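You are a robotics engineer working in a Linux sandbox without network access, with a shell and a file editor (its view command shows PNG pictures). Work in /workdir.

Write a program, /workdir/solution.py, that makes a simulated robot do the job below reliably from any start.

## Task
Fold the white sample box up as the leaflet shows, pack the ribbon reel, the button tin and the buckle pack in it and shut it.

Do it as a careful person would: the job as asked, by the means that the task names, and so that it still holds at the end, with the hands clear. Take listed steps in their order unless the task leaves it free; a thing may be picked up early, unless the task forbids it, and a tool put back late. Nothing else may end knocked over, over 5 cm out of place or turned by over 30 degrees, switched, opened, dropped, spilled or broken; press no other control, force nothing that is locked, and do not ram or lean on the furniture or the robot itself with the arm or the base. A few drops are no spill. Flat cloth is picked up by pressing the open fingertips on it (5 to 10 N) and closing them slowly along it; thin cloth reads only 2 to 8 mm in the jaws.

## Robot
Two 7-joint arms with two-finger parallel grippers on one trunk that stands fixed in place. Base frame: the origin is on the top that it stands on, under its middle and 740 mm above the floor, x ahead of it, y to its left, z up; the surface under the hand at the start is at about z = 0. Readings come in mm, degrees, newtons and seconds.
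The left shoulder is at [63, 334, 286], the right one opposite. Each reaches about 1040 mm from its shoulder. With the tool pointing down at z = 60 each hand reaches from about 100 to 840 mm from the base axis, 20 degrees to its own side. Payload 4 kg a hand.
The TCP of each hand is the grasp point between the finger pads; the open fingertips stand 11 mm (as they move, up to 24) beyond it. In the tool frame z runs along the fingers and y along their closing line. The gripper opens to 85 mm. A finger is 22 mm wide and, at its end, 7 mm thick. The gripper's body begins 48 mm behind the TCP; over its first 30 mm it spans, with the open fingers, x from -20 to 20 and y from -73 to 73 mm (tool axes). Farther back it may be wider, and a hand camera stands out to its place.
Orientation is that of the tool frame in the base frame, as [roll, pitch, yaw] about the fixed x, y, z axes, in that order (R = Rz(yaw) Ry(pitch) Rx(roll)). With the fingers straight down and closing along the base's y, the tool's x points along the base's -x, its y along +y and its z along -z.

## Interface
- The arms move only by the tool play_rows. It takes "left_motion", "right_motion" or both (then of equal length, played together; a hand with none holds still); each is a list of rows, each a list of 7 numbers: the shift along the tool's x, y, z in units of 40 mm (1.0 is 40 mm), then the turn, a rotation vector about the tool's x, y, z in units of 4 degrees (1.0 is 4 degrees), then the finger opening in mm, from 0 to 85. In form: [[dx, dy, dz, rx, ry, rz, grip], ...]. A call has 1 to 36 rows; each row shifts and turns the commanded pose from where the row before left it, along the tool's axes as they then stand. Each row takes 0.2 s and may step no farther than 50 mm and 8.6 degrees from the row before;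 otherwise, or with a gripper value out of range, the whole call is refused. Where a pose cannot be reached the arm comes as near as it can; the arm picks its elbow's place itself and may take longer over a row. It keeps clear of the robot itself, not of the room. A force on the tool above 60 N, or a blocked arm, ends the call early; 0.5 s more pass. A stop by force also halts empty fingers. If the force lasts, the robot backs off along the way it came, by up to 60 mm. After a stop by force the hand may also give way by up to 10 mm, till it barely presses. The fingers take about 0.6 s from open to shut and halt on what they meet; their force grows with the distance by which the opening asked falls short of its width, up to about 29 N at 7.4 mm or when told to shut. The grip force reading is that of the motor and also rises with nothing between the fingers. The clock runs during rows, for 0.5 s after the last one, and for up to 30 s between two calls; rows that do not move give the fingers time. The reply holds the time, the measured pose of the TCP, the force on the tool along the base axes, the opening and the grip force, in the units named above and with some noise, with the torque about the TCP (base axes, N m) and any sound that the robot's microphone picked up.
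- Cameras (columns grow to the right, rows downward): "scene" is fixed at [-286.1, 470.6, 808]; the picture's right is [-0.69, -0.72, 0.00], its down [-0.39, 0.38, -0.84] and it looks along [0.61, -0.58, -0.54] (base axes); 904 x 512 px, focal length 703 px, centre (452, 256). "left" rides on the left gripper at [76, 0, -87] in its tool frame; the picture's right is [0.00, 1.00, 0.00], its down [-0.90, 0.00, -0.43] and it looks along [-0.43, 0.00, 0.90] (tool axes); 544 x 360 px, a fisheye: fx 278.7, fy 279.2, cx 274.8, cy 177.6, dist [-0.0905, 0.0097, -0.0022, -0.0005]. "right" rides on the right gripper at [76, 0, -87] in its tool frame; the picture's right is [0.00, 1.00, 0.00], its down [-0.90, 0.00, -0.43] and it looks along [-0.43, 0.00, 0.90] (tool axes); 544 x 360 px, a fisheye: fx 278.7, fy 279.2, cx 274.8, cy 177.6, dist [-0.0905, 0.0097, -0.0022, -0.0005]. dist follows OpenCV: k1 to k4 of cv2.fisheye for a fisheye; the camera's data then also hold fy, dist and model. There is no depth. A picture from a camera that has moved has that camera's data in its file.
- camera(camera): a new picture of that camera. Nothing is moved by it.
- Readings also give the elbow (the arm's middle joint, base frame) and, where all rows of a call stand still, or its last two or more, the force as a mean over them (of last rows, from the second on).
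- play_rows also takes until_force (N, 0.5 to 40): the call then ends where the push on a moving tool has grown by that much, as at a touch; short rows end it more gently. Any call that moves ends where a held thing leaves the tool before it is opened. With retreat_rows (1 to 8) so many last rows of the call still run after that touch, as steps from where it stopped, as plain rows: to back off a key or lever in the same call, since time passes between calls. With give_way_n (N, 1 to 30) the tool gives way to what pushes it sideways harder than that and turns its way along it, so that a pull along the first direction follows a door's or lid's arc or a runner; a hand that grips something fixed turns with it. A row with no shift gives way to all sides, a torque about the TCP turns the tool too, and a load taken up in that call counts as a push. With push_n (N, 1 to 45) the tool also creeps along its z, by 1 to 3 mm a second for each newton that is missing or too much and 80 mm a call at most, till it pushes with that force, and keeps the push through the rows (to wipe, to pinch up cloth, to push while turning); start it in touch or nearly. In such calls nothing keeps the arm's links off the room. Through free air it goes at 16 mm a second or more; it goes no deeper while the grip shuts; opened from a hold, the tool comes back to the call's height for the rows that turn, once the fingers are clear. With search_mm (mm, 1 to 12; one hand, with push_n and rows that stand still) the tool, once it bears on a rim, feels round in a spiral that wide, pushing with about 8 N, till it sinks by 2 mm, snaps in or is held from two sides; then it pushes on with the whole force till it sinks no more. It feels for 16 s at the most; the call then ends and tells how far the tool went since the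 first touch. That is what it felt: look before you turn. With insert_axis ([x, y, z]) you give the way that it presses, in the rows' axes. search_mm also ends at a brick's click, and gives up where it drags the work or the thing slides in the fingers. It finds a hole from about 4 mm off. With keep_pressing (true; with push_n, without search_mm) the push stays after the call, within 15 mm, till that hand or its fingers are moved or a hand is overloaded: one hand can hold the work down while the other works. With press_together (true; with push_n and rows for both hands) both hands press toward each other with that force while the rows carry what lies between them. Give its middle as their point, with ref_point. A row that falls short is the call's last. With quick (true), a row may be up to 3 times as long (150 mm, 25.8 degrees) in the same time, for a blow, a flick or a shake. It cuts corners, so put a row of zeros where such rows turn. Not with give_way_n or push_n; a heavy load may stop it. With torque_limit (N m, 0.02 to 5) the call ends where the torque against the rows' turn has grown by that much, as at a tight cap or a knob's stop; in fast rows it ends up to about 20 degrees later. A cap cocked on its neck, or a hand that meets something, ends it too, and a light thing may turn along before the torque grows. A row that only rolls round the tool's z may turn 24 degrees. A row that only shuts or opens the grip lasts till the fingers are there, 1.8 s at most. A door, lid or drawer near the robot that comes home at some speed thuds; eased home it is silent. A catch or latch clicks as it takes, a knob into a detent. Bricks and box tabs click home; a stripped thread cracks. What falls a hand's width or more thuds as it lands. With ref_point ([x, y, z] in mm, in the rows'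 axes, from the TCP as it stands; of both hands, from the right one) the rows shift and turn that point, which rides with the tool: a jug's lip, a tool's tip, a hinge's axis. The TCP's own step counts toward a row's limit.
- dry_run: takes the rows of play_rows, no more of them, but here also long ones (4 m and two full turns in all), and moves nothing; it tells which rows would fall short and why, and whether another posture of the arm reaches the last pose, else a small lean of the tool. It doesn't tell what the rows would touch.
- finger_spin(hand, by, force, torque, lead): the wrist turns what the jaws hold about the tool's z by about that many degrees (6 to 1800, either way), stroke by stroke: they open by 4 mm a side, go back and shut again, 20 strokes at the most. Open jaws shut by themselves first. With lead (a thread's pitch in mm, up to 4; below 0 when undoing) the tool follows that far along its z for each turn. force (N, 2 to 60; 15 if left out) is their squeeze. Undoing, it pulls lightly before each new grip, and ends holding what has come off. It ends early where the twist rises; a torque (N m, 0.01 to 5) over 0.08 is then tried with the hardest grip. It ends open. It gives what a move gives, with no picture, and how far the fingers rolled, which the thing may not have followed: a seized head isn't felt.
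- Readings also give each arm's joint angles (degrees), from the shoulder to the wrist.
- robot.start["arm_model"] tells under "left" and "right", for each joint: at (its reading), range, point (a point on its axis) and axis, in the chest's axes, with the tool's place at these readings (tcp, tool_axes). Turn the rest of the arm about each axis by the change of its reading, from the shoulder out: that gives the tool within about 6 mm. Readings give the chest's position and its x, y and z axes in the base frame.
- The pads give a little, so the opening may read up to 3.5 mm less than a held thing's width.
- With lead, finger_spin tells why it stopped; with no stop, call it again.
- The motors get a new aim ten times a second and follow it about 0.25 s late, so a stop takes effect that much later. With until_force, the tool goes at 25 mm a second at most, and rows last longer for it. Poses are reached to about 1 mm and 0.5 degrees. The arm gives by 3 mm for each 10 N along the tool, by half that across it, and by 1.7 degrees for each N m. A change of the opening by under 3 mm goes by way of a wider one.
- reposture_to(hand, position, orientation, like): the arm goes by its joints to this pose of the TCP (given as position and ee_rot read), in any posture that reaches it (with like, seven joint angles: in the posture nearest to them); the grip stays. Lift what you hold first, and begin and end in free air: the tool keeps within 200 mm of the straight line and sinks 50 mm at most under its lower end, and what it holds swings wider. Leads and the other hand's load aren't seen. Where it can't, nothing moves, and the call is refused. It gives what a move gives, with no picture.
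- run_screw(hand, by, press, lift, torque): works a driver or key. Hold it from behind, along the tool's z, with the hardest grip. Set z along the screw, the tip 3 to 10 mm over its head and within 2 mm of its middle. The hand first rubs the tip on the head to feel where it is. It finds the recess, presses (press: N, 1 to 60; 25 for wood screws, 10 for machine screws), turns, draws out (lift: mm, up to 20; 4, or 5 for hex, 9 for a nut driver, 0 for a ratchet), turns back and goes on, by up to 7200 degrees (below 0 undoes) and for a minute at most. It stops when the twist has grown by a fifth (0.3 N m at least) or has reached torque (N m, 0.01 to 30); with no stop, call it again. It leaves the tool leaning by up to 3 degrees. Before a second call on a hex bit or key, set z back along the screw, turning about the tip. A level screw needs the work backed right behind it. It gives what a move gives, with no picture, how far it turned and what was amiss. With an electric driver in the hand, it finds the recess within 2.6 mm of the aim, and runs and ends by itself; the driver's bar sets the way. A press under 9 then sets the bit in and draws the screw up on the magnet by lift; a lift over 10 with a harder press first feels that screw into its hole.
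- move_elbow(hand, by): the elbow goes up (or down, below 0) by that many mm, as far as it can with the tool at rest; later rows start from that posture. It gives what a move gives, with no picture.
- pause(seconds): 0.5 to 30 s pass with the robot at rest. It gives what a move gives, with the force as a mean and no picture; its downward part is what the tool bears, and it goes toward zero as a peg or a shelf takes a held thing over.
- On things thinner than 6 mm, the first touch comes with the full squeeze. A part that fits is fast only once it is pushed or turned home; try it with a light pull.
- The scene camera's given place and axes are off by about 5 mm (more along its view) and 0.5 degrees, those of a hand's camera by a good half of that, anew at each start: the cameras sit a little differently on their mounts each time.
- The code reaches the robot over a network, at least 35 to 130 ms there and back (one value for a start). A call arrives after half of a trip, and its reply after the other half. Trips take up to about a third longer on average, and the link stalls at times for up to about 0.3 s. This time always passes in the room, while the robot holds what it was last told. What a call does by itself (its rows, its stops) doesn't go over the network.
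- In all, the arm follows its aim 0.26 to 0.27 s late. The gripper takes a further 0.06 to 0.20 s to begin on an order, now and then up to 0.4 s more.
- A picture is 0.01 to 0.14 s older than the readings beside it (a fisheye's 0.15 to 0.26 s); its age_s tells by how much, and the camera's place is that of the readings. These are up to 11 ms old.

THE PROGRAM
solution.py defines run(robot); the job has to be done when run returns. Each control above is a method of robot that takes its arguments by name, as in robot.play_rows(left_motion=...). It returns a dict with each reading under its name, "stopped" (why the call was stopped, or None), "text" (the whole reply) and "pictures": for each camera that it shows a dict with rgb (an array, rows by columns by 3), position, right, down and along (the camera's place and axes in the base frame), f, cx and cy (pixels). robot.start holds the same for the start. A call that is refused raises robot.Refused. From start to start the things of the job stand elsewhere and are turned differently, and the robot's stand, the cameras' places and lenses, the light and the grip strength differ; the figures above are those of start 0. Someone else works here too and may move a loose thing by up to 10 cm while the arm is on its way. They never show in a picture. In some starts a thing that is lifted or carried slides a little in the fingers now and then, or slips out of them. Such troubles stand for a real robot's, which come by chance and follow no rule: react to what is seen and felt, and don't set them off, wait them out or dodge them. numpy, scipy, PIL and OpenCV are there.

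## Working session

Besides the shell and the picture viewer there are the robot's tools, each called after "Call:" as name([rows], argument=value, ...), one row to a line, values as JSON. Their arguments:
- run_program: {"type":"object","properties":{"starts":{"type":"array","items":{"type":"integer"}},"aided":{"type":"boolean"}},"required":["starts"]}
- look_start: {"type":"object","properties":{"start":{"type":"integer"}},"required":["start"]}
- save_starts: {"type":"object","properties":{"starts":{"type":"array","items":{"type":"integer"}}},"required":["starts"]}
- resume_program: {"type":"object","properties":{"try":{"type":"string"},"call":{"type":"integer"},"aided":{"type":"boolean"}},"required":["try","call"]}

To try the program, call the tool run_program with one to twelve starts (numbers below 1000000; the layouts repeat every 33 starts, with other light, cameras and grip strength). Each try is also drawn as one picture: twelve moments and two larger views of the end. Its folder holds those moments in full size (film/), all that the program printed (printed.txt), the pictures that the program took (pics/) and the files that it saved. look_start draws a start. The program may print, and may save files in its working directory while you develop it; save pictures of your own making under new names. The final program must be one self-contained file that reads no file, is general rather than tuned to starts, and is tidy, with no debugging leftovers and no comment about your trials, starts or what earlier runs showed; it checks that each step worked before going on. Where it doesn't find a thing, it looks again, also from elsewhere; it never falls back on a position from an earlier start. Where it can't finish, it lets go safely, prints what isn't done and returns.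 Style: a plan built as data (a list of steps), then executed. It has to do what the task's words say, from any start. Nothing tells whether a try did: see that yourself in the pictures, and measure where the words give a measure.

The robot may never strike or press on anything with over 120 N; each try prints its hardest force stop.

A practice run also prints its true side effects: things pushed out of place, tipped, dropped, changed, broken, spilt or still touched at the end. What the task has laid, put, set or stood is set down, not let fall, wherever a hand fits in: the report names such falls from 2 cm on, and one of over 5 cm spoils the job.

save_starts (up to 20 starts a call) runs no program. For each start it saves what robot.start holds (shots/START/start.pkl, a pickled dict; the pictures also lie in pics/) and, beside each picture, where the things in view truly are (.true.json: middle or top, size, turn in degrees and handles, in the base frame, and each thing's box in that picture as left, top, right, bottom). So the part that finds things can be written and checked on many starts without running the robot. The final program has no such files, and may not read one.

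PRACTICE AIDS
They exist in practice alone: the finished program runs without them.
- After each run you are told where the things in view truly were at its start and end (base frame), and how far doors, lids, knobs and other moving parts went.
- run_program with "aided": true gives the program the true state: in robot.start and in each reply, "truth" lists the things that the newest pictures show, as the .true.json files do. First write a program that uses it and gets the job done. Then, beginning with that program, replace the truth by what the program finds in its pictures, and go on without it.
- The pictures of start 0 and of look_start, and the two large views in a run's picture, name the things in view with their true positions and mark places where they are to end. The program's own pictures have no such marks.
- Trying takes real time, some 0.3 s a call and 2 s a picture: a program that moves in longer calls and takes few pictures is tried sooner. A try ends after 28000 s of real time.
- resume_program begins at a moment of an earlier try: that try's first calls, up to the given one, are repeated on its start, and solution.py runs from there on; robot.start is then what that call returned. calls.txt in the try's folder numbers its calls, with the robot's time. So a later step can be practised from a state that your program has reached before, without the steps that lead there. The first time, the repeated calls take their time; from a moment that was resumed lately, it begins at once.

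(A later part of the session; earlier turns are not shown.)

```bash
cd /workdir && sed -n 325,362p dev/f_job.py && cat dev/e_plan.py
```

```text
        self.sight.expect_box(self.box + path[-1] - path[0], 10)
        self.find_box()

    def next_step(self, todo):
        """The easiest of the steps that are due; where none is easy, the box is slid to a better place."""
        for step in todo:
            if step.action == "pack" and not step.ways:
                self.plan_packing(step, todo)
        for _ in range(4):
            due = [step for step in todo if step.stage == todo[0].stage]
            costs = [choose(step, self.box, self.room, self.held)[0] + 2 * step.troubles for step in due]
            step, walls = due[int(np.argmin(costs))], bool(wall_ways(self.angles))
            cost = min(costs) - 2 * step.troubles
            if walls and not self.placed:
                cost = max(choose(later, self.box, self.room, roughly=True)[0] for later in todo)
            self.placed = walls
            if cost < (5 if walls else 8):
                return step
            legs = best_slide(todo, self.box, self.angles, self.room, self.arms.random)
            if legs:
                self.slide(legs)
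            elif np.isfinite(min(costs)):
                return step
        raise Trouble("the hands can't get at the box")

    # ------------------------------------------------------------ folding

    def lift_edge(self, hand, way, inward, force):
        """Presses a fingertip against a flat panel's edge and slowly carries it up by friction.  Gives how far
        off its expected place the edge was."""
        arms, inward = self.arms, self.toward(inward)
        arms.reach(hand, *self.run_of(way, "near")[-1][:2])
        arms.touch(hand, -7 * Z, 2)
        arms.shift(hand, 12 * inward - 1.2 * Z, step=5)
        for _ in range(5):
            felt = arms.force(hand)
            missing = force + felt @ inward
            if missing < 2.5 and felt[2] > 1.5:


# ---------------------------------------------------------------- the plan

class Step:
    """What is done to which part, the ways for the working hand and for the one that holds the box down,
    the creases' angles on the way, the angles afterwards and those that the card may spring back to."""

    def __init__(self, stage, action, name, ways=(), holds=(), through=(), result=(), states=()):
        self.stage, self.action, self.name = stage, action, name
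        self.ways, self.holds, self.through, self.result, self.states = ways, holds, through, dict(result), states
        self.swept, self.troubles = np.zeros((0, 3)), 0

    def __str__(self):
        return f"{self.action.replace('_', ' ')}: {self.name}"


def raised(angles, variants=({},)):
    """The card that stands off the table in any of some variants of the creases' angles."""
    card = np.vstack([card_points({**angles, **variant}) for variant in variants])
    return card[card[:, 2] > 8]


def make_plan():
    """The steps in order.  Those of one stage may be taken in any order.  The flap is bent less than the
    other panels, as it is its spring against the front wall that keeps the lid shut."""
    def holds(*points):
        return hold_ways([vec(x, y, CARD) for x, y in points])

    def bending(name, *angles):
        return [{name: a} for a in angles]

    def square(*names):
        return dict.fromkeys(names, 90)

    floor = holds((0, 0), (0, 50), (0, -50), (-45, 0), (45, 0))
    rear = holds((0, 50), (-40, 50), (40, 50))
    fore = holds(*product((0, -45, 45), (-35, -10)))
    lid = holds((0, 220), (0, 170), (0, 265), (-45, 220), (45, 220))
    ears = [name for name in PANELS if "ear" in name]
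    rolling = [dict(front=a, top=15, inner=10) for a in (0, 25, 50, 80)]
    front_states = bending("front", 0, 8, 16, 24, 32, 41, 50, 60) + [square("front", "top", "inner")]
    lid_states = [dict(back=b, lid=l) for b in range(0, 89, 8) for l in range(-8, max(b, 32) + 9, 8)]
    open_states = [state for state in lid_states if state["back"] <= 56]
    plan = [
        *(Step(1, "fold", f"{s} side", fold_ways(f"{s} side", (0, -40, 40), 161), floor,
               bending(f"{s} side", 30, 60, 90, 115, 140, 165), {f"{s} side": 92, f"{s} front ear": -42, f"{s} back ear": -42})
          for s in HANDS),
        *(Step(2, "tuck_in", ear, ear_ways(ear, 157 if "back" in ear else 148), floor, bending(ear, -42, 0, 45, 90), {ear: 85})
          for ear in ears),
        Step(3, "curl", "front", curl_ways(), rear, rolling, dict(front=50, top=53, inner=0), front_states),
        Step(4, "lock", "front", lock_ways(), rear, rolling,
             square("front", "top", "inner", "left side", "right side", "left front ear", "right front ear"), front_states),
        *(Step(5, "fold", f"{s} wing", fold_ways(f"{s} wing", (0, -25, 25), 170), lid,
               bending(f"{s} wing", 30, 60, 90, 115, 140, 165), {f"{s} wing": 96}) for s in HANDS),
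        Step(5, "fold", "flap", fold_ways("flap", (0, -40, 40), 116), lid, bending("flap", 30, 60, 90, 115), {"flap": 66}),
        Step(6, "swing_up", "back", swing_ways(), fore, bending("back", 17, 34, 51, 68), dict(back=17, lid=0, flap=63), open_states),
        Step(7, "stand_up", "back", push_ways(False), fore, bending("back", 40, 65, 90), dict(back=38, lid=0), open_states),
        *(Step(8 + i, "pack", name, states=open_states) for i, name in enumerate(THINGS)),
        Step(11, "shut", "lid", push_ways(True), guide_ways(),
             bending("back", 40, 65) + [dict(back=90, lid=a, flap=68) for a in (0, 20, 35, 52)],
             square("back", "lid", "flap", "left wing", "right wing", "left back ear", "right back ear"), lid_states),
    ]
    for step in plan:
        angles = {name: a for s in plan if s.stage <= step.stage and s is not step for name, a in s.result.items()}
        if step.through:
            states = np.array([card_points({**angles, **variant}, BORDERS) for variant in step.through])
            step.swept = states[(np.ptp(states, axis=0).max(1) > 5) & (states[..., 2] > 8)]
            if step.action != "shut":
                step.holds = clear_of(step.holds, raised(angles, step.through))
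    return plan


# ---------------------------------------------------------------- choosing hands, ways and the box's place

def shortfall(value, wanted):
    """What it costs to have less room than wanted; with none at all it can't be done."""
    return np.where(value > 0, 4 * np.clip(1 - value / wanted, 0, 1) ** 2, np.inf)


def rate(hand, ways, pose, room, skip=0):
    """For a hand and the ways' frame at pose: (cost, way, balls of the arm) of those that can be done, best first."""
    ways = [way for way in ways if hand in way.hands]
    if not ways:
        return []
    sizes = np.array([len(way.P) for way in ways])
    joints, elbow, _ = posture(hand, place(pose, np.vstack([w.P for w in ways])), spin(pose[2]) @ np.vstack([w.R for w in ways]))
    cost = vec(*[w.cost for w in ways]) + shortfall(np.minimum.reduceat(joints, sizes.cumsum() - sizes), 30)
    live = np.isfinite(cost)
    if not live.any():
        return []
    ways, elbow, sizes = [w for w, ok in zip(ways, live) if ok], elbow[live.repeat(sizes)], sizes[live]
    balls = arm_centres(hand, place(pose, np.vstack([w.centres for w in ways])), elbow)
    footing = np.where(balls[:, :2, 2] < 21, room.on_table(balls[:, :2]) + 5, np.inf).min(1)
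    margins = np.minimum(room.clearance(balls, skip), footing) - 10
    cost = cost[live] + shortfall(np.minimum.reduceat(margins, sizes.cumsum() - sizes), 30)
    rated = zip(cost, ways, np.split(balls, sizes.cumsum()[:-1]))
    return sorted((entry for entry in rated if np.isfinite(entry[0])), key=lambda entry: entry[0])


def choose(step, pose, room, held=None, roughly=False):
    """The cheapest (cost, working hand, way, hold) for a step; held = (hand, hold) costs less, as it is there."""
    best = (np.inf, None, None, None)
    if (room.look_up(room.space, place(pose, step.swept)) < 4).any():
        return best
    for hand in HANDS:
        strokes = rate(hand, step.ways, pose, room)[:4 if roughly else None]
        if not strokes or strokes[0][0] >= best[0]:
            continue
        if not step.holds:
            best = (strokes[0][0], hand, strokes[0][1], None)
            continue
        holds = rate(other(hand), step.holds[::len(step.holds) // 90 + 1 if roughly else 1], pose, room)
        if held and held[0] != hand and held[1] in step.holds:
            holds += [(-3, hold, balls) for _, hold, balls in rate(held[0], [held[1]], pose, room)]
        hold_costs, hold_balls = vec(*[h[0] for h in holds]), np.array([h[2][-1] for h in holds])
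        for cost, way, balls in strokes:
            hopeful = np.flatnonzero(cost + hold_costs < best[0])
            for some in np.array_split(hopeful, len(hopeful) // 20 + 1):
                some = some[cost + hold_costs[some] < best[0]]
                if len(some):
                    total = cost + hold_costs[some] + shortfall(ball_gap(hold_balls[some], ARM_RADII, balls, ARM_RADII) - 25, 30)
                    if total.min() < best[0]:
                        best = (total.min(), hand, way, holds[some[total.argmin()]][1])
    return best


def worth(steps, pose, room):
    """What is gained with the box at pose: by the next steps that can be done there, and a little by later ones."""
    gain, last_stage = 0.0, np.inf
    for step in steps:
        if step.stage > last_stage and gain == 0:
            break
        cost = choose(step, pose, room, roughly=True)[0]
        gain += max(GAIN - cost, 0) * (1 if step.stage <= last_stage else 0.3)
        if cost >= GAIN:
            last_stage = min(last_stage, step.stage)
    return gain


GAIN = 10.0
GRID_STEP, GRID_CELLS = vec(20, 20, 5), np.array([26, 26, 36])
BORNE = np.c_[np.vstack([oblong(150, 130), [(0, 150)]]), np.zeros(5)]


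def slides(pose, angles, room, turning):
    """The poses that the box can be slid to, the effort of each and the index of the pose before it.
    On the way it may overhang the table's edge by more than where it is left."""
    cells = GRID_CELLS * (1, 1, turning)
    shape = 2 * cells + 1
    poses = pose + (np.indices(shape).reshape(3, -1).T - cells) * GRID_STEP
    start = len(poses) // 2
    card = np.vstack([np.unique(np.round(card_points(angles, BORDERS) / 3) * 3, axis=0), np.c_[oblong(70, 70), [10] * 4]])
    support = room.on_table(place_each(poses, BORNE)).min(1)
    margin = support + 35
    for some in np.array_split(np.r_[start, np.flatnonzero(margin > 0)], 40):
        margin[some] = np.minimum(margin[some], room.card_clearance(poses[some], card))
    away = np.linalg.norm((poses - pose) / GRID_STEP, axis=1)
    free = margin > np.minimum(8, margin[start] - 3 + 2 * away)
    effort = 1 + 4 * np.clip(1 - np.minimum(margin, support) / 35, 0, 2) ** 2
    index = np.pad(np.where(free, np.arange(len(poses)), -1).reshape(shape), 1, constant_values=-1)
    graph = sparse.csr_matrix((len(poses), len(poses)))
    for move in list(product((-1, 0, 1), repeat=3))[:13]:
        a, b = index.ravel(), np.roll(index, move, (0, 1, 2)).ravel()
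        a, b = a[(a >= 0) & (b >= 0)], b[(a >= 0) & (b >= 0)]
        graph += sparse.csr_matrix(((effort[a] + effort[b]) / 2 * np.linalg.norm(move), (a, b)), graph.shape)
    total, before = dijkstra(graph, directed=False, indices=start, return_predecessors=True)
    return poses, np.where((support > 8) | (away == 0), total, np.inf), before


def best_slide(steps, pose, angles, room, random):
    """The legs by which to slide the box to the best place for the next steps; or None, if it is best left.
    With no wall to take it by, it is dragged just so far that one can be put up."""
    grips = wall_ways(angles)
    poses, effort, before = slides(pose, angles, room, bool(grips))
    within = np.flatnonzero(np.isfinite(effort))
    tree, values = cKDTree(poses[within] / GRID_STEP), {}

    def value(at, bother):
        gain = worth(steps, at, room) if grips else max(worth([step], at, room) for step in steps[:2])
        return gain - bother if gain > 0 else -np.inf

    def weigh(nodes):
        values.update({n: value(poses[n], 4 + effort[n] / 12 if grips else 1 + effort[n] / 3) for n in set(nodes) - set(values)})

    def best_nodes(count):
        return sorted(values, key=values.get, reverse=True)[:count]

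    likely = 1 / (effort[within] + 10)
    for _ in range(4):
        weigh(random.choice(within, 300, p=likely / likely.sum()))
        if np.isfinite(max(values.values())):
            break
    for spread in (4, 3, 2, 1.5, 1):
        around = poses[best_nodes(5)].repeat(7, 0) / GRID_STEP
        weigh(within[tree.query(around + spread * random.normal(size=around.shape))[1]])
    staying = value(pose, 0)
    grips = grips or hold_ways([vec(x, y, CARD) for x, y in product((0, -40, 40), (70, 30, 0))], (0, 12))
    for node in best_nodes(25):
        path = [node]
        while before[path[-1]] >= 0:
            path.append(before[path[-1]])
        path = poses[path[::-1]]
        path[1:-1] = (path[:-2] + 2 * path[1:-1] + path[2:]) / 4
        legs = values[node] > staying and cut_up(path, grips, angles, room)
        if legs:
            return legs
    return None


def cut_up(path, grips, angles, room):
    """Cuts a path of the box into legs (hand, grip, poses of the box), each as long as one grip lasts."""
    grips = clear_of(grips, card_points(angles), 3, 6)
    costs = {}
    for hand, grip in product(HANDS, grips):
        P, R = place_each(path, grip.P[-1:])[:, 0], spin(path[:, 2]) @ grip.R[-1]
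        joints, elbow, _ = posture(hand, P, R)
        margin = room.clearance(arm_centres(hand, place_each(path, grip.centres[-1]), elbow)) - 10
        costs[hand, grip] = grip.cost + shortfall(joints - 8, 30) + shortfall(margin, 30)
    legs, at = [], 0
    while at < len(path) - 1:
        def gain(key):
            worst = np.maximum.accumulate(costs[key][at:])
            gains = np.arange(len(worst)) + 5 * (np.arange(len(worst)) == len(worst) - 1) - 2 * worst
            return gains[1:].max(), at + 1 + gains[1:].argmax()
        key = max(costs, key=gain)
        value, end = gain(key)
        if not np.isfinite(value):
            return None
        legs.append((*key, path[at:end + 1]))
        at = end
    return legs


SLOTS = {"ribbon reel": vec(-44, -9, CARD), "button tin": vec(44, -9, CARD), "buckle pack": vec(0, 40, CARD)}


def carry_ways(name, thing, base, around, card, room):
    """Ways to set a thing down in the box, each with a way to pick it up, in its own frame, at the same lean.
    around are points of the base frame and card points of the box frame to keep clear of."""
    half = THINGS[name].max(0)
    round_ = len(THINGS[name]) > 4
    ways = []
    for hand, lean, across in product(HANDS, (0, -18, 18, -34, 34), (0,) if round_ else (0, 1)):
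        gap = min(2 * half[across] + 24, 85)
        yaws = np.arange(0, 360, 15) if round_ else vec(90, 270) + 90 * across
        picks = [grip_way(base * Z, yaw, lean, gap, abs(lean) / 12 + 2.5 * across) for yaw in yaws]
        for cost, pick, _ in rate(hand, clear_of(picks, unplace(thing, around), 2), thing, room, 6)[:1]:
            ways += [grip_way(SLOTS[name], yaw, lean, 2 * half[across] + 10, cost + abs(sin(yaw)) * round_, hands=[hand], pick=pick)
                     for yaw in (np.arange(0, 360, 45) if round_ else vec(0, 180) + 90 * across)]
    return clear_of(ways, card, 2)


def thing_points(name, pose, base):
    outline = THINGS[name]
    rim = np.vstack([along([*a, 0], [*b, 0], 6) for a, b in zip(outline, np.roll(outline, -1, 0))])
    return place(pose, np.vstack([rim + (base + h) * Z for h in (6, THING_HEIGHT)]))
```

```bash
cd /workdir && cat dev/z_dev.py && cat dev/mk.sh dev/seg.sh && cat tmp/cs.py
```

```text
# ================================================================ development glue
import pickle, base64, traceback, sys
np.set_printoptions(precision=1, suppress=True, linewidth=220)
SHORT = {"front wall": "front", "wall top": "top", "inner wall": "inner", "back wall": "back", "lid flap": "flap",
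         "left lid wing": "left wing", "right lid wing": "right wing", "": "box"}
LOG, LOOKS, DEV = open("log.txt", "w"), [], {}
def log(*a): print(*a, file=LOG, flush=True)
def abbr(n): return ''.join(w[0] for w in n.split()) if ' ' in n else n


class Spy:
    def __init__(self, robot, count=0):
        self.r, self.count, self.T, self.Refused, self.start, self.told, self.pics = robot, count, {}, robot.Refused, robot.start, {}, []
        self.keep(robot.start)

    def keep(self, reply):
        self.seen = set()
        for t in reply.get("truth") or []:
            n = t["name"].replace("white sample box", "").strip()
            self.T[SHORT.get(n, n)] = t
            self.seen.add(SHORT.get(n, n))

    def true_box(self):
        b = self.T.get("box")
        return vec(*b["centre"][:2], b["yaw"]) if b else None

    def __getattr__(self, name):
        def call(**k):
            reply = getattr(self.r, name)(**k)
            self.count += 1
            self.keep(reply)
            if name == "dry_run":
                if "short" in reply["text"] or not DEV.get("dry"): log("  DRY", reply["text"][:200]); DEV["dry"] = 1
                return reply
            if name == "camera":
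                self.pics.append(self.count)
                return reply
            job = DEV["job"]; f = sys._getframe(1); names = []
            while f and len(names) < 3:
                if f.f_code.co_name not in ("play", "shift", "wrapped", "call"): names.append(f.f_code.co_name)
                f = f.f_back
            s = f"  [{self.count} t{reply['clock']:.0f}] {'<'.join(names[:2])}"
            for hand in HANDS:
                if hand + "_motion" in k or name == "pause" and not (job.held and job.held[0] == hand):
                    F = vec(*reply.get(hand + "_mean force", reply[hand + "_contact_force"]))
                    s += f" {hand[0].upper()}{unplace(job.box, vec(*reply[hand + '_position']))} F{F @ spin(job.box[2])} g{reply[hand + '_finger_gap']:.0f}"
            off = [round(np.linalg.norm(posture(h, vec(*reply[h + '_position'])[None], Rotation.from_euler('xyz', reply[h + '_ee_rot'], degrees=True).as_matrix()[None])[1][0] - reply[h + '_elbow'])) for h in HANDS]
            if max(off) > 60 or name == "move_elbow": s += f" E{off[0]}/{off[1]}"
            for h in HANDS:
                if h + "_motion" in k or k.get("hand") == h:
                    q = vec(*reply[h + "_joint angles"])
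                    if q[1] < 3 or abs(q[2]) > 45 or DEV.get("joints"): s += f" J{np.round(q).astype(int)}"
            if job.held: s += f" H{reply[job.held[0] + '_contact_force'][2]:.0f}"
            if reply.get("heard"): s += f" HEARD {reply['heard']}"
            if reply.get("stopped"): s += " touch" if "as was asked" in reply["stopped"] else " STOP " + reply["stopped"][:110]
            m = re.search(r"\(row[^)]*short[^)]*\)", reply["text"]) or re.search(r".{0,50}(short|could not|can't).{0,50}", reply["text"])
            if m: s += " TEXT " + m[0][:90]; DEV["short"] = DEV.get("short", 0) + 1
            if "would meet" in reply["text"]:
                keep, job.arms.reply = job.arms.reply, reply
                a, b = (job.arms.centres(h)[0] for h in HANDS); job.arms.reply = keep
                G = cdist(a, b) - ARM_RADII - ARM_RADII[:, None]; s += f" BALLS {G.min():.0f} {np.unravel_index(G.argmin(), G.shape)}".replace("np.int64", "")
                s += " elbow off " + str([round(np.linalg.norm(posture(h, *(x[None] for x in (vec(*reply[h + '_position']), Rotation.from_euler('xyz', reply[h + '_ee_rot'], degrees=True).as_matrix())))[1][0] - reply[h + '_elbow'])) for h in HANDS])
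            ch = {n: t["now"] for n, t in self.T.items() if "now" in t and abs(t["now"] - self.told.get(n, 0)) > 1.5}
            self.told.update(ch)
            s += " | " + " ".join(f"{abbr(n)}={a:.0f}" for n, a in ch.items())
            if "box" in self.seen:
                b = self.true_box()
                if np.abs(b - self.told.get("_", 0)).max() > 2.5: s += f" box{b}"; self.told["_"] = b
                if self.T["box"]["tilt"] > 1: s += f" tilt{self.T['box']['tilt']}"
            log(s)
            return reply
        return call


def wrap_method(cls, name, before=None, after=None):
    plain = getattr(cls, name)
    def wrapped(self, *a, **k):
        token = before(self, *a, **k) if before else None
        try:
            out = plain(self, *a, **k)
        except (Trouble, Moved) as e:
            if not getattr(e, "told", 0): e.told = 1; log(f"!! {name}: {type(e).__name__} {e}"); DEV["troubles"].append(f"{DEV['spy'].count}:{DEV.get('step')}:{str(e)[:40] or 'moved'}")
            raise
        if after: after(self, out, token, *a, **k)
        return out
    setattr(cls, name, wrapped)


def before_fit(sight, views):
    spy = DEV["spy"]
    LOOKS.append(dict(count=spy.count, calls=[v.call for v in views], cams=[v.camera for v in views], balls=[v.balls for v in views], state=sight.state.copy(), spread=sight.spread.copy(),
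                      green=dict(sight.table_green), T=dict(spy.T), seen=set(spy.seen), step=DEV.get("step")))
    return sight.box
def after_fit(sight, out, old, views):
    spy = DEV["spy"]; b = spy.true_box(); s = f"  fit@{spy.count} share {out[0]:.2f} n{out[1]} moved{sight.box - old} sd{np.sqrt(np.diag(sight.spread)[:3])}"
    if b is not None and "box" in spy.seen:
        e = sight.box - b; e[2] = wrap(e[2]); s += f" ERR{e}"; DEV["err"].append(np.hypot(*e[:2]))
        s += " " + " ".join(f"{abbr(n)}:{a:.0f}/{spy.T[n]['now']:.0f}" for n, a in sight.angles.items() if n in spy.seen and abs(a - spy.T[n]["now"]) > 6)
    log(s)
wrap_method(Sight, "fit", before_fit, after_fit)
wrap_method(Sight, "favours", None, lambda s, out, t, *a: log(f"  favours {out:.2f}"))
wrap_method(Sight, "search", lambda s, *a: s.box, lambda s, out, t, *a: log(f"  search moved {s.box - t}"))
def after_likely(s, out, t, views, cands):
    if cands: log("  likeliest", out, "true", {n: round(DEV["spy"].T[n]["now"]) for n in cands[0] if n in DEV["spy"].T})
wrap_method(Sight, "likeliest", None, after_likely)
def after_thing(s, out, t, views, name, *a):
    T = DEV["spy"].T.get(name)
    log(f"  find {name}@{DEV['spy'].count} {out[0]} score {out[1]:.2f}", T and f"true {T['centre']} yaw {T['yaw']} tilt {T['tilt']}")
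wrap_method(Sight, "find_thing", None, after_thing)
def after_view(v, out, t, camera, data, balls): v.call, v.balls = DEV["spy"].count, balls
wrap_method(View, "__init__", None, after_view)
def before_step(job, step):
    DEV["step"] = abbr(step.name) + step.action[:2]; log(f"== {step} at call {DEV['spy'].count}, box {job.box}")
for action in ("fold", "tuck_in", "curl", "lock", "swing_up", "stand_up", "shut", "pack"): wrap_method(Job, action, before_step)
def before_slide(job, legs):
    DEV["step"] = "slide"; DEV["slides"] += 1; log("== slide", *[f"{h} {g.P[-1]} {p[0]}->{p[-1]} ({len(p)})" for h, g, p in legs])
wrap_method(Job, "slide", before_slide)
def save_state(job, todo):
    spy = DEV["spy"]
    state = dict(count=spy.count, T=spy.T, clock=job.arms.reply['clock'], sight={k: v for k, v in job.sight.__dict__.items() if k != 'room'}, room=DEV["room"], angles=job.angles, loose=job.loose, packed=job.packed,
                 placed=job.placed, held=job.held and job.held[0], gap=job.arms.gap, todo=[str(s) for s in todo])
    pickle.dump(state, open(f"state{spy.count:04d}.pkl", "wb")); pickle.dump(LOOKS, open("looks.pkl", "wb"))
    if DEV.get("until") and DEV["until"](job, todo): raise SystemExit
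wrap_method(Job, "next_step", save_state)
def keep_room(room, *a): DEV["room"] = a
wrap_method(Room, "__init__", keep_room)
final_run, plain_init, plain_survey, plain_plan = run, Job.__init__, Job.survey, make_plan


def run(robot):
    global make_plan
    def misfit(t):
        T, now = pickle.loads(base64.b64decode(STATE[t]))["T"], Spy(robot).T
        return abs(t - robot.start["clock"]) / 10 + np.mean([np.linalg.norm(np.subtract(T[n]["centre"], now[n]["centre"])) for n in now if n in T and "centre" in T[n]] or [0])
    state = pickle.loads(base64.b64decode(STATE[min(STATE, key=misfit)])) if STATE and robot.start["clock"] > 1 else None
    spy = Spy(robot, state["count"] if state else 0)
    DEV.update(spy=spy, troubles=[], err=[0], slides=0)
    def init(job, robot):
        plain_init(job, robot); DEV["job"] = job
        if state:
            spy.T = {**state["T"], **spy.T}
            job.sight.__dict__.update(state["sight"]); job.room = job.sight.room = Room(*state["room"]); job.arms.gap = state["gap"]
            job.angles, job.loose, job.packed, job.placed = (state[k] for k in ("angles", "loose", "packed", "placed"))
            job.held = state["held"] and (state["held"], None)
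            job.survey = lambda: None
    Job.__init__ = init
    if state: make_plan = lambda: [s for s in plain_plan() if str(s) in state["todo"] or s.action == "stand_up" and "pack: ribbon reel" in state["todo"] and state["angles"].get("back", 0) < 25]
    try:
        final_run(spy)
    except SystemExit:
        pass
    except Exception:
        log(traceback.format_exc()); print(traceback.format_exc()[-500:])
    pickle.dump(LOOKS, open("looks.pkl", "wb"))
    print(f"calls {spy.count} t{DEV['job'].arms.reply['clock']:.0f} cpu{time.process_time():.0f} slides {DEV['slides']} maxerr {max(DEV['err']):.1f} short {DEV.get('short', 0)}", *DEV["troubles"][:8], sep="; ")
#!/bin/bash
# usage: mk.sh final | mk.sh [extra.py] [run_suffix@call ...]
cd /workdir
cat dev/a_core.py dev/d_sight.py dev/b_ways.py dev/e_plan.py dev/f_job.py > solution.py
if [ "$1" != final ]; then { cat dev/z_dev.py; echo; python3 dev/states.py "$@"; } >> solution.py; fi
python3 -c "import ast;ast.parse(open('solution.py').read())" && (python3 -m pyflakes solution.py 2>/dev/null | head); wc -c solution.py
#!/bin/bash
# seg.sh run_suffix from_pattern n [drop pattern]
d=$(ls -d /workdir/runs/*$1 | tail -1)
awk "/$2/,0" $d/log.txt | grep -vE "${4:-let_go|go<hover|come_down|park|stay<hold|hold<begin}" | sed -E 's/<work_through//; s/\[ +/[/g; s/ +/ /g; s/ t[0-9]+\]/]/; s/\. / /g; s/\.\]/]/g; s/ sd\[[^]]*\]//; s/stopped in row/row/; s/; the commanded pose.*one//' | cut -c1-${W:-170} | head -${3:-40}
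import re,glob,sys
for d in sorted(glob.glob('runs/08[0-9]_start*')+glob.glob('runs/07[6-9]_start*')):
    try: L=open(d+'/log.txt').read().split('\n')
    except: continue
    st={}; sec=False; out=[]; F=None; n=0
    for l in L:
        if l.startswith('=='): 
            if sec and out: out.append('|')
            sec=l.startswith('== curl')
        for k,v in re.findall(r' (front|top|inner)=(-?\d+)',l): st[k]=int(v)
        if not sec: continue
        m=re.search(r'\] lift_edge<curl [LR]\[(.*?)\] F\[(.*?)\]',l)
        if m: P=[float(x) for x in m[1].split()]; F=[float(x) for x in m[2].split()]
        m=re.search(r'pause<curl [LR]\[(.*?)\] F\[(.*?)\]',l)
        if m and F:
            f=[float(x) for x in m[2].split()]; n+=1
            if n<4: out.append(f"(F{-F[1]:.0f},{F[2]:.0f} z{P[2]:.1f} felt{sum(x*x for x in f)**.5:.1f} {st.get('front',0)}/{st.get('top',0)}/{st.get('inner',0)})")
        m=re.search(r'pause<let_set [LR]\[(.*?)\] F\[(.*?)\]',l)
        if m: f=[float(x) for x in m[2].split()]; out.append(f"curl{sum(x*x for x in f)**.5:.1f}")
        if 'move<let_set' in l: out.append(f"{st.get('front',0)}/{st.get('top',0)}/{st.get('inner',0)}")
    if out: print(d[5:].replace('_start','.'),' '.join(out)[:190].rstrip('| '))
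```

```bash
cd /workdir && cat dev/d_sight.py
```

```text
# ---------------------------------------------------------------- seeing

CAMERAS = HANDS + ("scene",)


class View:
    """A picture as planes of lightness and colour; what the robot itself hides is NaN in them."""

    def __init__(self, camera, data, balls):
        self.camera = camera
        self.position = vec(*data["position"])
        self.axes = np.array([data[key] for key in ("right", "down", "along")])
        self.focal, self.centre = vec(data["f"], data.get("fy", data["f"])), vec(data["cx"], data["cy"])
        self.lens = data.get("dist")
        rgb = data["rgb"].astype(np.float32)
        red, green, blue = np.log(cv2.GaussianBlur(rgb, (0, 0), 1.2) + 4).transpose(2, 0, 1)
        self.light = np.log(cv2.GaussianBlur(rgb, (0, 0), 0.6).mean(2) + 4)
        self.green, self.warm, self.red = green - 0.58 * red - 0.42 * blue, red - blue, red - green
        self.plain = (np.maximum(red, green) < np.log(246)) & (self.light > np.log(60)) & (self.warm < 0.48)
        self.rays = self.cast_rays()
        self.hidden = self.covered(balls)
        self.light[self.hidden] = np.nan
        self.planes = {}

    def bent(self, angle):
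        """How far from the middle, in focal lengths, a ray at this angle to the axis lands."""
        if self.lens is None:
            return np.tan(np.minimum(angle, 1.4))
        return angle * np.polyval([*self.lens[::-1], 1], np.minimum(angle, 1.3) ** 2)

    def cast_rays(self):
        """The directions of every third pixel."""
        height, width = self.light.shape
        flat = (np.mgrid[1:height:3, 1:width:3][::-1].transpose(1, 2, 0) - self.centre) / self.focal
        angles = np.linspace(0, 1.3, 200)
        angle = np.interp(np.linalg.norm(flat, axis=2), self.bent(angles), angles)[..., None]
        return np.dstack([np.sin(angle) * unit(flat + 1e-9), np.cos(angle)]) @ self.axes

    def in_full(self, mask):
        return cv2.resize(mask.astype(np.uint8), self.light.shape[::-1], interpolation=cv2.INTER_NEAREST) > 0

    def covered(self, balls):
        to = balls[:, :3] - self.position
        grazing = (to ** 2).sum(1) - balls[:, 3] ** 2
        apart = grazing > 45 ** 2
        return self.in_full((self.rays @ to[apart].T > np.sqrt(grazing[apart])).any(2) | (self.rays @ self.axes[2] < cos(59)))

    def bare_table(self, room):
        """The pixels that would show the table if the box were not there."""
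        heights = np.arange(0, min(self.position[2], 280), 35)
        points = self.position + np.multiply.outer(heights - self.position[2], self.rays / np.minimum(self.rays[..., 2:], -1e-3))
        return self.in_full((room.on_table(points[0]) > 8) & (room.look_up(room.space, points) > 15).all(0)) & ~self.hidden

    def project(self, points, error=np.zeros(6)):
        """Pixels of points; error is the shift and turn of the camera on its mount."""
        q = ((points - self.position) @ self.axes.T - error[:3]) @ turn(error[3:])
        off_axis = np.hypot(q[..., :1], q[..., 1:2]) + 1e-9
        return self.centre + self.focal * q[..., :2] / off_axis * self.bent(np.arctan2(off_axis, q[..., 2:]))

    @staticmethod
    def read(plane, pixels):
        return cv2.remap(plane, pixels.astype(np.float32), None, cv2.INTER_LINEAR, borderValue=np.nan)


def mean_seen(values):
    return np.nansum(values, 0) / np.maximum(np.isfinite(values).sum(0), 1)


def level_grid(middle, cells, step, z=0.0):
    """Points (x, y, 3) of a level square with so many cells each way from its middle."""
    grid = np.mgrid[-cells:cells + 1, -cells:cells + 1, :1][..., 0].transpose(1, 2, 0) * float(step)
    return grid + vec(middle[0], middle[1], z)


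def match(evidence, points, weights, middle, span, yaws, step):
    """The pose within span of middle at which the weighted points gather the most evidence, and how much."""
    cells, rim = int(span / step), int(np.hypot(points[:, 0], points[:, 1]).max() / step) + 1
    scores = np.zeros((len(yaws), 2 * cells + 1, 2 * cells + 1))
    for z in np.unique(points[:, 2]):
        layer = evidence(level_grid(middle, cells + rim, step, z)).astype(np.float32)
        here = points[:, 2] == z
        for score, yaw in zip(scores, yaws):
            kernel = np.zeros((2 * rim + 1, 2 * rim + 1), np.float32)
            np.add.at(kernel, tuple(np.round(points[here] @ spin(yaw).T / step).astype(int).T[:2] + rim), weights[here])
            score += cv2.matchTemplate(layer, kernel, cv2.TM_CCORR)
    k, i, j = np.unravel_index(scores.argmax(), scores.shape)
    return vec(middle[0] + (i - cells) * step, middle[1] + (j - cells) * step, yaws[k]), scores.max()


def pattern(outlines, band, step, z=0.0, depth=None):
    """Points in a flat shape (to some depth) that weigh 1 in all, and points round it that weigh -1."""
    grid = level_grid((0, 0), int((max(abs(o).max() for o in outlines) + band) / step) + 1, step, z)
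    filled = ndimage.binary_closing(np.any([inside(o, grid) for o in outlines], 0))
    core = filled & (ndimage.distance_transform_edt(filled) * step <= (depth or np.inf))
    ring = ~filled & (ndimage.distance_transform_edt(~filled) * step <= band)
    return grid[core | ring], (core / core.sum() - ring / ring.sum())[core | ring]


THINGS = {"ribbon reel": disc(52), "button tin": disc(50), "buckle pack": oblong(42, 75)}
COLOURED = {"ribbon reel": [disc(43)], "button tin": [disc(50)],
            "buckle pack": [oblong(42, 20) + vec(0, y) for y in (-27.5, 27.5)]}
CREASES = [name for name in PANELS if name != "floor"]


def card_rim(step=7):
    """For each panel, points along its edge as cut and the direction out of the panel at each."""
    rims = {}
    for name, (*_, outline) in PANELS.items():
        corners = np.c_[outline, np.full(len(outline), CARD / 2)]
        points, outward = [], []
        for a, b in zip(corners, np.roll(corners, -1, 0)):
            run = along(a, b, step)[1:-1]
            normal = np.cross(unit(b - a), Z)
            points += [*run]
            outward += [normal * np.sign(normal @ (a - corners.mean(0)))] * len(run)
        rims[name] = np.array(points), np.array(outward)
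    tabs = rims["inner"][0]
    tabs[(tabs[:, 1] == INNER_END) & (abs(abs(tabs[:, 0]) - 53) < 18), 1] -= 2.8
    return rims


RIMS = card_rim()


def pierced(outline, eye, rays):
    """Which of the rays from an eye pass through a panel; all in the panel's own frame."""
    corners = np.c_[outline, np.zeros(len(outline))]
    normals = np.cross(np.roll(corners, -1, 0) - corners, Z)
    normals = np.vstack([normals * np.sign(normals[0] @ (corners[0] - corners.mean(0))), -Z, Z])
    gaps = ((np.vstack([corners, 0 * Z, CARD * Z]) - eye) * normals).sum(1)
    rates = rays @ normals.T + 1e-9
    return np.where(rates < 0, gaps / rates, 0).max(1) < np.where(rates > 0, gaps / rates, np.inf).min(1)


class Sight:
    """Finds things in pictures.  It keeps an estimate, with its spread, of the box's pose, of the angles
    of its creases and of how each camera sits on its mount."""

    def __init__(self):
        self.state = np.zeros(3 + len(CREASES) + 6 * len(CAMERAS))
        self.spread = np.diag(np.r_[np.full(3 + len(CREASES), 0.2), [1.6, 1.6, 3.6, 0.2, 0.2, 0.25] * 2, 6, 6, 10, 0.6, 0.6, 0.6] ** 2)
        self.table_green, self.room = {}, None

    @property
    def box(self):
        return self.state[:3].copy()

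    @property
    def angles(self):
        return dict(zip(CREASES, self.state[3:]))

    @staticmethod
    def mount(camera):
        return 3 + len(CREASES) + 6 * CAMERAS.index(camera) + np.arange(6)

    def expect(self, index, value, doubt):
        self.state[index] = value
        self.spread[index, :] = self.spread[:, index] = 0
        self.spread[index, index] = np.square(doubt)

    def expect_box(self, pose, doubt):
        self.expect([0, 1, 2], pose, vec(doubt, doubt, doubt / 3))

    def expect_angle(self, name, angle, doubt):
        self.expect(3 + CREASES.index(name), angle, doubt)

    def learn_table_colour(self, views):
        """For each camera: the table is the greenest of the large, dull areas."""
        for camera in CAMERAS:
            green = np.concatenate([v.green[v.plain & ~v.hidden] for v in views if v.camera == camera])
            counts, edges = np.histogram(green, 200, (-0.1, 0.1))
            counts = ndimage.gaussian_filter1d(counts.astype(float), 2)
            peaks = np.flatnonzero((counts == ndimage.maximum_filter1d(counts, 9)) & (counts > 0.2 * counts.max()))
            self.table_green[camera] = edges[peaks[-1]]

    def plane(self, view, kind):
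        """How much each pixel looks like a kind of thing."""
        if kind not in view.planes:
            view.planes[kind] = np.where(view.hidden, np.nan, self.likeness(view, kind)).astype(np.float32)
        return view.planes[kind].copy()

    def likeness(self, view, kind):
        tint = view.green - self.table_green[view.camera]
        table = view.plain & (abs(tint) < 0.014) & ~view.hidden
        usual, warmth = (np.median(view.light[table]), np.median(view.warm[table])) if table.sum() > 2000 else (5.0, 0.25)
        table &= view.light < usual + 0.27
        if kind == "table":
            return table
        if kind == "anything":
            return np.ones_like(tint)
        if kind == "coloured":
            return (abs(tint) > 0.07) | (view.warm > warmth + 0.25)
        if kind in ("card", "paper"):
            pale = (view.light > usual + (0.05 if kind == "card" else -0.2)) & (abs(tint) < 0.07)
            return 1.0 * (~table & pale & (view.warm < max(0.42, warmth + 0.2))) - table
        if kind == "covered table":
            signs = [(view.light - usual - 0.28) / 0.04, (-0.011 - tint) / 0.005, (view.warm - warmth - 0.13) / 0.05]
            return np.clip(np.max(signs, 0), -1, 1) * (view.light > usual - 1) * (view.bare_table(self.room) if self.room else 1)
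        if kind == "board":
            value = np.clip((usual - view.light) / 0.3, -0.5, 1) + np.clip(tint / 0.025, -1, 1)
            return np.where((abs(tint) > 0.07) | (view.warm > 0.48), 1, value)
        if kind == "ribbon reel":
            return (view.red > 0.5) & (tint < -0.25) & (view.warm - view.red < 0.25)
        if kind == "button tin":
            return ndimage.binary_fill_holes((tint > 0.075) & (view.red < 0.03) & (abs(view.warm - 0.18) < 0.22))
        return (view.warm < -0.1) & (tint < -0.03)

    def pixels(self, view, points):
        return view.project(points, self.state[self.mount(view.camera)])

    def silhouette(self, view, angles=()):
        """Where the box should be in a view, with some of its creases at other angles."""
        mask = np.zeros(view.light.shape, np.uint8)
        for name, (R, t) in panel_frames({**self.angles, **dict(angles)}).items():
            border = self.pixels(view, place(self.box, BORDERS[name] @ R.T + t))
            cv2.fillPoly(mask, [np.round(border * 8).astype(np.int32)], 1, shift=3)
        return mask

    def evidence(self, views, kind, at_box=None):
        """A function that tells how much points of the room look like a kind of thing in these views;
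        at_box is what the box's own pixels are to count as."""
        planes = [self.plane(view, kind) for view in views]
        for view, plane in zip(views, planes if at_box is not None else []):
            plane[cv2.dilate(self.silhouette(view), np.ones((7, 7), np.uint8)) > view.hidden] = at_box
        return lambda points: mean_seen(np.array([v.read(plane, self.pixels(v, points)) for v, plane in zip(views, planes)]))

    def find_table(self, views):
        """The table's pose, with y toward either long edge."""
        evidence = self.evidence(views, "table")
        pose, _ = match(evidence, *pattern([TABLE], 80, 16), (0, 0), 800, np.arange(0, 180, 2.0), 16)
        return match(evidence, *pattern([TABLE], 24, 6, depth=24), pose, 42, pose[2] + np.arange(-3, 3.1, 0.5), 6)

    def find_leaflet(self, views, table):
        """The pose of the middle of the leaflet's lower edge, with y the way that it leans."""
        points, weights = pattern([oblong(LEAFLET_W, 264)], 33, 11)
        height = np.round((points[:, 1] + 132) / 33) / 9
        points = points[:, :1] * X + (height + 1 / 18)[:, None] * LEAFLET_TOP
        points[:, 2] = np.maximum(points[:, 2], 0)
        evidence = self.evidence(views, "paper", -1)
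        yaws = table[2] + np.r_[np.arange(-48, 49, 6), np.arange(132, 229, 6)]
        pose, _ = match(evidence, points, weights, table, 500, yaws, 12)
        return match(evidence, points, weights, pose, 25, pose[2] + np.arange(-6, 6.1, 1.5), 5)

    def find_blank(self, views, table):
        outlines = [panel[3] for panel in PANELS.values()]
        evidence = self.evidence(views, "card")
        pose, _ = match(evidence, *pattern(outlines, 24, 8, depth=40), table, 600, np.arange(0, 360, 4.0), 8)
        return match(evidence, *pattern(outlines, 12, 3, depth=12), pose, 24, pose[2] + np.arange(-4, 4.1), 3)

    def find_thing(self, views, name, middle, span, base, by_colour=True):
        """The pose of a trimming that rests at the height base, told by its colour or else by its outline."""
        evidence = self.evidence(views, name) if by_colour else self.evidence(views, "covered table", -1)
        outlines, top, round_ = COLOURED[name] if by_colour else [THINGS[name]], base + THING_HEIGHT, len(THINGS[name]) > 4
        yaws = [0.0] if round_ else np.arange(0, 180, 12.0)
        pose, _ = match(evidence, *pattern(outlines, 20, 4, top), middle, span, yaws, 4)
        yaws = [0.0] if round_ else pose[2] + np.arange(-14, 15, 2)
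        pose, score = match(evidence, *pattern(outlines, 8, 1, top - 6), pose, 14, yaws, 1)
        return pose, score if by_colour else score - 0.45

    def find_board(self, views, middle):
        return match(self.evidence(views, "board"), *pattern([BOARD], 12, 3, BOARD_HEIGHT, 18), middle, 120,
                     np.arange(0, 180, 2.0), 3)

    def find_clutter(self, views, table, board):
        """Points of the table where something coloured lies, other than on the board, and unseen ones next to them."""
        grid = place(table, level_grid((0, 0), 125, 6))
        bare, coloured, seen = (self.evidence(views, kind)(grid) for kind in ("table", "coloured", "anything"))
        elsewhere = (oblong_distance(BOARD, unplace(board, grid)) > 25) & (oblong_distance(TABLE, unplace(table, grid)) < 0)
        covered = ndimage.binary_opening((coloured > bare + 0.1) & elsewhere, np.ones((7, 7)))
        return grid[ndimage.binary_dilation(covered, iterations=15, mask=(seen == 0) & elsewhere)]

    def outline(self, view):
        """Where the box's outline should run in a view: a function of the state that gives its points in
        the box frame, and the direction out of the box at each, in the picture."""
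        eye, frames = unplace(self.box, view.position), panel_frames(self.angles)
        faces, ends, owners = [], [], []
        for name, (R, t) in frames.items():
            rim, outward = RIMS[name]
            sight = rim - (eye - t) @ R
            face = rim - CARD / 2 * np.sign(sight[:, 2] * (sight * outward).sum(1))[:, None] * Z
            past = unit(np.cross(sight, np.cross(outward, Z)))
            past *= np.sign((past * outward).sum(1))[:, None]
            faces.append(face)
            ends.append(np.array([face, face + np.cross(outward, Z), face + 0.4 * past]) @ R.T + t)
            owners += [name] * len(rim)
        ends = np.concatenate(ends, 1)
        at, ahead, out = self.pixels(view, place(self.box, ends))
        normal = unit((ahead - at)[:, ::-1] * vec(1, -1) + 1e-9)
        normal *= np.sign((normal * (out - at)).sum(1))[:, None]
        beside = view.read(np.float32(self.silhouette(view)), at[:, None] + vec(-5, -3, 3.5, 6)[:, None] * normal[:, None])
        which = (beside[:, :2] > 0.5).all(1) & (beside[:, 2:] < 0.5).all(1)
        for name, (R, t) in frames.items():
            which[which] = ~pierced(PANELS[name][3], (eye - t) @ R, (ends[2, which] - eye) @ R)
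        faces, owners = np.vstack(faces)[which], np.array(owners)[which]

        def points(state):
            return np.vstack([faces[owners == name] @ R.T + t for name, (R, t) in panel_frames(dict(zip(CREASES, state[3:]))).items()])
        return points, normal[which]

    def search(self, views, span):
        """Moves the estimate, by up to span, to where the outline best parts card from table."""
        planes = [self.plane(view, "covered table") for view in views]
        for step in (span / 12, span / 40):
            offsets = np.mgrid[-12:13, -12:13, -6:7].reshape(3, -1).T * vec(step, step, step / 3)
            poses, score = self.box + offsets, np.zeros(len(offsets))
            for view, plane in zip(views, planes):
                points, normal = self.outline(view)
                if len(normal):
                    at = self.pixels(view, place_each(poses, points(self.state)[::3]))
                    across = (2 + 0.6 * step) * normal[::3]
                    score += np.nansum(view.read(plane, at - across) - view.read(plane, at + across), 1)
            self.expect_box(poses[score.argmax()], 1.5 * step)

    def favours(self, views, angles, rather_than):
        """From -1 to 1: how much better one set of angles than another explains the views."""
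        votes = []
        for view in views:
            sign = self.silhouette(view, angles).astype(int) - self.silhouette(view, rather_than)
            clear = cv2.erode(np.uint8(sign != 0), np.ones((5, 5), np.uint8)) > view.hidden
            votes.append((sign * self.plane(view, "covered table"))[clear])
        votes = np.concatenate(votes)
        return votes.sum() / (np.count_nonzero(votes) + 200)

    def likeliest(self, views, candidates):
        """Of some sets of the creases' angles, the one that best parts card from table; or none, if none is
        clearly better than the estimate."""
        planes = [np.nan_to_num(self.plane(view, "covered table")) for view in views] if candidates else []

        def score(angles):
            return sum(np.vdot(self.silhouette(view, angles), plane) for view, plane in zip(views, planes)) + 100 * (not angles)
        return max([{}, *candidates], key=score)

    def edges(self, view, reach):
        """Measures across the outline for a step in lightness that parts card from table.  Gives the offsets
        found, how they change with the state, and how many places were in view."""
        points, normal = self.outline(view)
        if not len(normal):
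            return np.zeros(0), np.zeros((0, len(self.state))), 0

        def pixels(state):
            return view.project(place(state[:3], points(state)), state[self.mount(view.camera)])
        at = pixels(self.state)
        steps = np.arange(-reach - 5, reach + 5.1, 0.5)
        across = at[:, None] + steps[:, None] * normal[:, None]
        lines = np.exp(view.read(view.light, across[:, 6:-6]))
        seen = np.isfinite(lines).all(1)
        lines = np.nan_to_num(lines, nan=1.0)
        covered = np.nan_to_num(view.read(self.plane(view, "covered table"), across))
        parting = np.clip(ndimage.correlate1d(covered, np.repeat([1, 0, -1], (7, 3, 7)) / 14, 1)[:, 8:-8], 0, 1)
        fall, steps = (lines[:, :-4] - lines[:, 4:]) / lines.max(1, keepdims=True), steps[8:-8]
        merit = np.sqrt(abs(fall)) * np.where(fall > 0, 1, parting) * (0.3 + parting)
        best = (merit * (1 - 0.5 * (steps / (reach + 1)) ** 2))[:, 2:-2].argmax(1) + 2
        peak = np.take_along_axis(fall, best[:, None] + np.arange(-2, 3), 1)
        peak *= np.sign(peak[:, 2:3])
        _, slope, curve = np.polynomial.polynomial.polyfit(np.linspace(-1, 1, 5), peak.T, 2)
        summit = -slope / np.minimum(2 * curve, -1e-6)
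        offset = steps[best] + summit
        good = seen & (peak[:, 2] > 0.05) & (abs(summit) < 0.8) & (lines.min(1) > 40)
        slopes = np.zeros((len(at), len(self.state)))
        for i in np.r_[:3 + len(CREASES), self.mount(view.camera)]:
            slopes[:, i] = ((pixels(self.state + 0.1 * np.eye(len(self.state))[i]) - at) * normal).sum(1) / 0.1
        return offset[good], slopes[good], seen.sum()

    def fit(self, views):
        """Improves the estimate by the box's outline in these views.  Gives the share of the outline that
        agrees with it, and how many places of it were in view."""
        before, belief = self.state.copy(), np.linalg.inv(self.spread)
        for reach, scale in ((10, 4.0), (6, 2.0), (4, 1.0), (3, 0.7)):
            offsets, slopes, counts = zip(*[self.edges(view, reach) for view in views])
            offsets, slopes, change = np.concatenate(offsets), np.vstack(slopes), np.zeros(len(before))
            for _ in range(6):
                misfit = offsets - slopes @ change
                weighted = slopes.T / (1 + (misfit / scale) ** 2) ** 2 / (2.5 * scale) ** 2
                knowledge = belief + weighted @ slopes
                change = np.linalg.solve(knowledge, weighted @ offsets + belief @ (before - self.state))
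            self.state += change
        self.spread = np.linalg.inv(knowledge)
        return (abs(misfit) < 1.5).sum() / max(sum(counts), 1), sum(counts)
```

```bash
cd /workdir && python3 tmp/cs.py | tail -50
```

```text
079.37 (F13,6 z20.0 felt1.5 37/25/8) curl7.5 50/47/4
079.40 (F13,6 z20.6 felt0.1 0/5/-2) (F8,4 z20.8 felt1.6 38/19/8) curl5.2 50/46/1
079.44 (F13,2 z20.3 felt2.1 35/26/10) curl4.3 50/48/1
079.54 (F12,6 z20.1 felt0.1 0/6/-2) (F8,3 z20.4 felt2.4 38/21/9) curl4.0 47/48/1
079.88 (F12,2 z20.4 felt2.2 34/29/9) curl4.7 50/53/1
080.39 (F14,6 z20.1 felt0.1 0/7/-2) (F6,6 z20.7 felt1.7 38/21/9) curl4.3 50/49/1
080.40 (F12,5 z20.3 felt0.1 0/7/-2) (F7,5 z20.7 felt1.6 37/22/8) curl4.9 49/48/1
080.41 (F13,7 z20.1 felt1.8 35/28/8) curl3.8 49/51/1
080.45 (F14,2 z20.5 felt1.8 32/31/10) curl4.3 50/52/2
080.47 (F12,2 z20.1 felt0.1 0/6/-2) (F10,4 z20.4 felt2.6 35/25/10) curl4.1 50/49/1
080.48 (F13,7 z20.5 felt1.7 36/25/9) curl7.9 50/42/9
080.51 (F14,2 z20.2 felt0.1 0/10/-2) (F9,2 z20.8 felt2.0 35/28/9) curl4.6 50/52/1
080.53 (F12,6 z20.2 felt2.0 37/24/9) curl4.5 49/47/1
080.56 (F15,3 z20.1 felt2.2 30/36/10) curl3.8 49/48/2
080.64 (F12,5 z20.4 felt1.8 35/28/9) curl5.5 50/46/4
082.39 (F12,6 z20.4 felt0.1 0/5/-2) (F8,5 z20.8 felt1.9 39/19/8) curl7.3 50/43/6
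082.46 (F12,4 z19.8 felt0.1 0/7/0) (F9,2 z20.4 felt1.7 37/23/9) curl5.1 50/48/1
082.47 (F14,6 z20.5 felt0.1 0/5/-2) (F8,3 z21.0 felt1.6 39/19/9) curl3.9 50/48/1
082.48 (F13,6 z20.4 felt0.2 0/5/-2) (F7,6 z20.7 felt1.6 39/19/9) curl8.3 50/31/22
082.51 (F12,4 z20.2 felt0.3 0/7/-2) (F9,6 z20.5 felt1.6 38/22/8) curl4.3 48/47/1
082.52 (F12,6 z20.3 felt0.0 0/4/-2) (F9,5 z20.5 felt0.1 11/9/0) curl6.6 50/46/1
082.56 (F14,2 z20.0 felt0.1 0/4/-2) (F8,3 z20.2 felt2.7 35/24/11) curl4.5 50/52/1
082.57 (F12,5 z20.3 felt0.1 0/5/-2) (F7,4 z20.8 felt2.0 40/19/9) curl7.8 50/36/17
082.59 (F13,4 z20.1 felt0.1 0/4/-2) (F7,3 z21.0 felt1.6 39/17/8) curl6.0 50/46/1
082.61 (F13,6 z20.1 felt0.2 0/4/-2) (F8,5 z20.4 felt1.9 38/21/9) curl4.7 50/49/1
082.62 (F14,1 z20.2 felt0.1 2/15/0) (F7,2 z21.3 felt1.7 34/33/8) curl4.0 50/51/1
083.63 (F14,3 z20.1 felt0.1 0/9/-2) (F8,2 z20.9 felt1.8 36/25/8) curl3.9 50/50/1
083.65 (F12,6 z20.3 felt0.1 0/2/-2) (F7,5 z20.8 felt0.1 0/2/-2) (F13,5 z20.5 felt1.6 38/25/9) curl3.9 48/51/1
083.66 (F12,5 z20.5 felt0.2 0/5/-2) (F7,4 z20.7 felt2.0 39/19/9) curl7.6 50/46/9
083.67 (F12,6 z19.9 felt0.1 0/6/-2) (F8,4 z20.7 felt1.6 39/20/8) curl4.1 50/46/1
083.68 curl0.1 0/0/0 | (F12,3 z20.1 felt0.1 0/9/-2) (F8,2 z20.7 felt1.7 36/25/9) curl4.2 50/47/1
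083.69 (F12,4 z20.3 felt0.1 0/4/-2) (F7,4 z20.9 felt1.9 39/18/9) curl4.0 50/50/1
083.70 (F13,6 z20.4 felt0.1 0/5/-2) (F7,4 z21.0 felt1.7 39/19/9) curl4.5 50/47/1
083.71 (F12,5 z19.9 felt1.7 36/27/9) curl5.1 50/47/1
083.73 (F12,5 z20.4 felt0.0 0/4/-2) (F7,5 z21.0 felt1.7 39/18/8) curl4.0 50/47/1
083.74 (F13,5 z20.2 felt0.1 0/4/-2) (F9,2 z20.8 felt1.9 40/17/8) curl7.7 50/46/8
083.91 (F12,4 z19.9 felt0.1 0/7/-2) (F7,4 z20.7 felt1.5 38/21/8) curl7.2 50/47/4
083.92 (F12,5 z20.0 felt0.1 0/2/-2) (F8,5 z20.5 felt2.2 40/16/9) curl6.4 50/46/1
085.75 (F12,5 z20.3 felt0.2 0/6/-2) (F8,4 z20.9 felt1.9 38/21/8) curl4.0 49/46/1
085.76 (F12,5 z20.4 felt1.8 36/28/9) curl3.9 50/49/1
085.77 (F13,3 z20.2 felt0.2 0/7/-2) curl0.1 0/7/-2 | (F12,2 z20.3 felt2.0 37/26/9) (F7,3 z21.1 felt1.4 40/23/7)
085.78 (F13,2 z19.9 felt0.2 0/9/-2) (F8,2 z20.9 felt2.2 36/25/8) curl5.8 50/47/2
085.80 (F12,4 z19.8 felt0.1 0/9/-2) (F7,2 z20.7 felt1.9 36/25/8) curl3.9 50/51/1
085.82 (F13,3 z20.3 felt0.2 0/6/-2) (F8,2 z21.0 felt1.8 38/22/9) curl5.0 50/46/1
085.83 (F14,4 z20.4 felt0.1 0/5/-2) (F9,2 z21.2 felt0.1 11/6/-2) curl4.2 50/23/39
085.86 (F14,8 z20.1 felt0.0 0/5/-2) (F8,6 z20.7 felt1.8 39/19/9) curl4.3 49/51/1
085.87 (F12,4 z20.4 felt2.6 39/17/11) curl9.2 50/35/17
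085.88 (F13,2 z20.5 felt0.1 0/4/-2) (F9,3 z20.5 felt2.2 33/29/11) curl5.1 50/47/1
085.93 (F13,4 z20.6 felt0.3 0/6/-2) (F7,3 z20.8 felt1.9 38/20/9) curl5.5 50/47/1
085.97 (F13,0 z20.1 felt0.1 0/7/-2) (F8,4 z20.3 felt2.2 36/26/10) curl4.0 50/51/1
```

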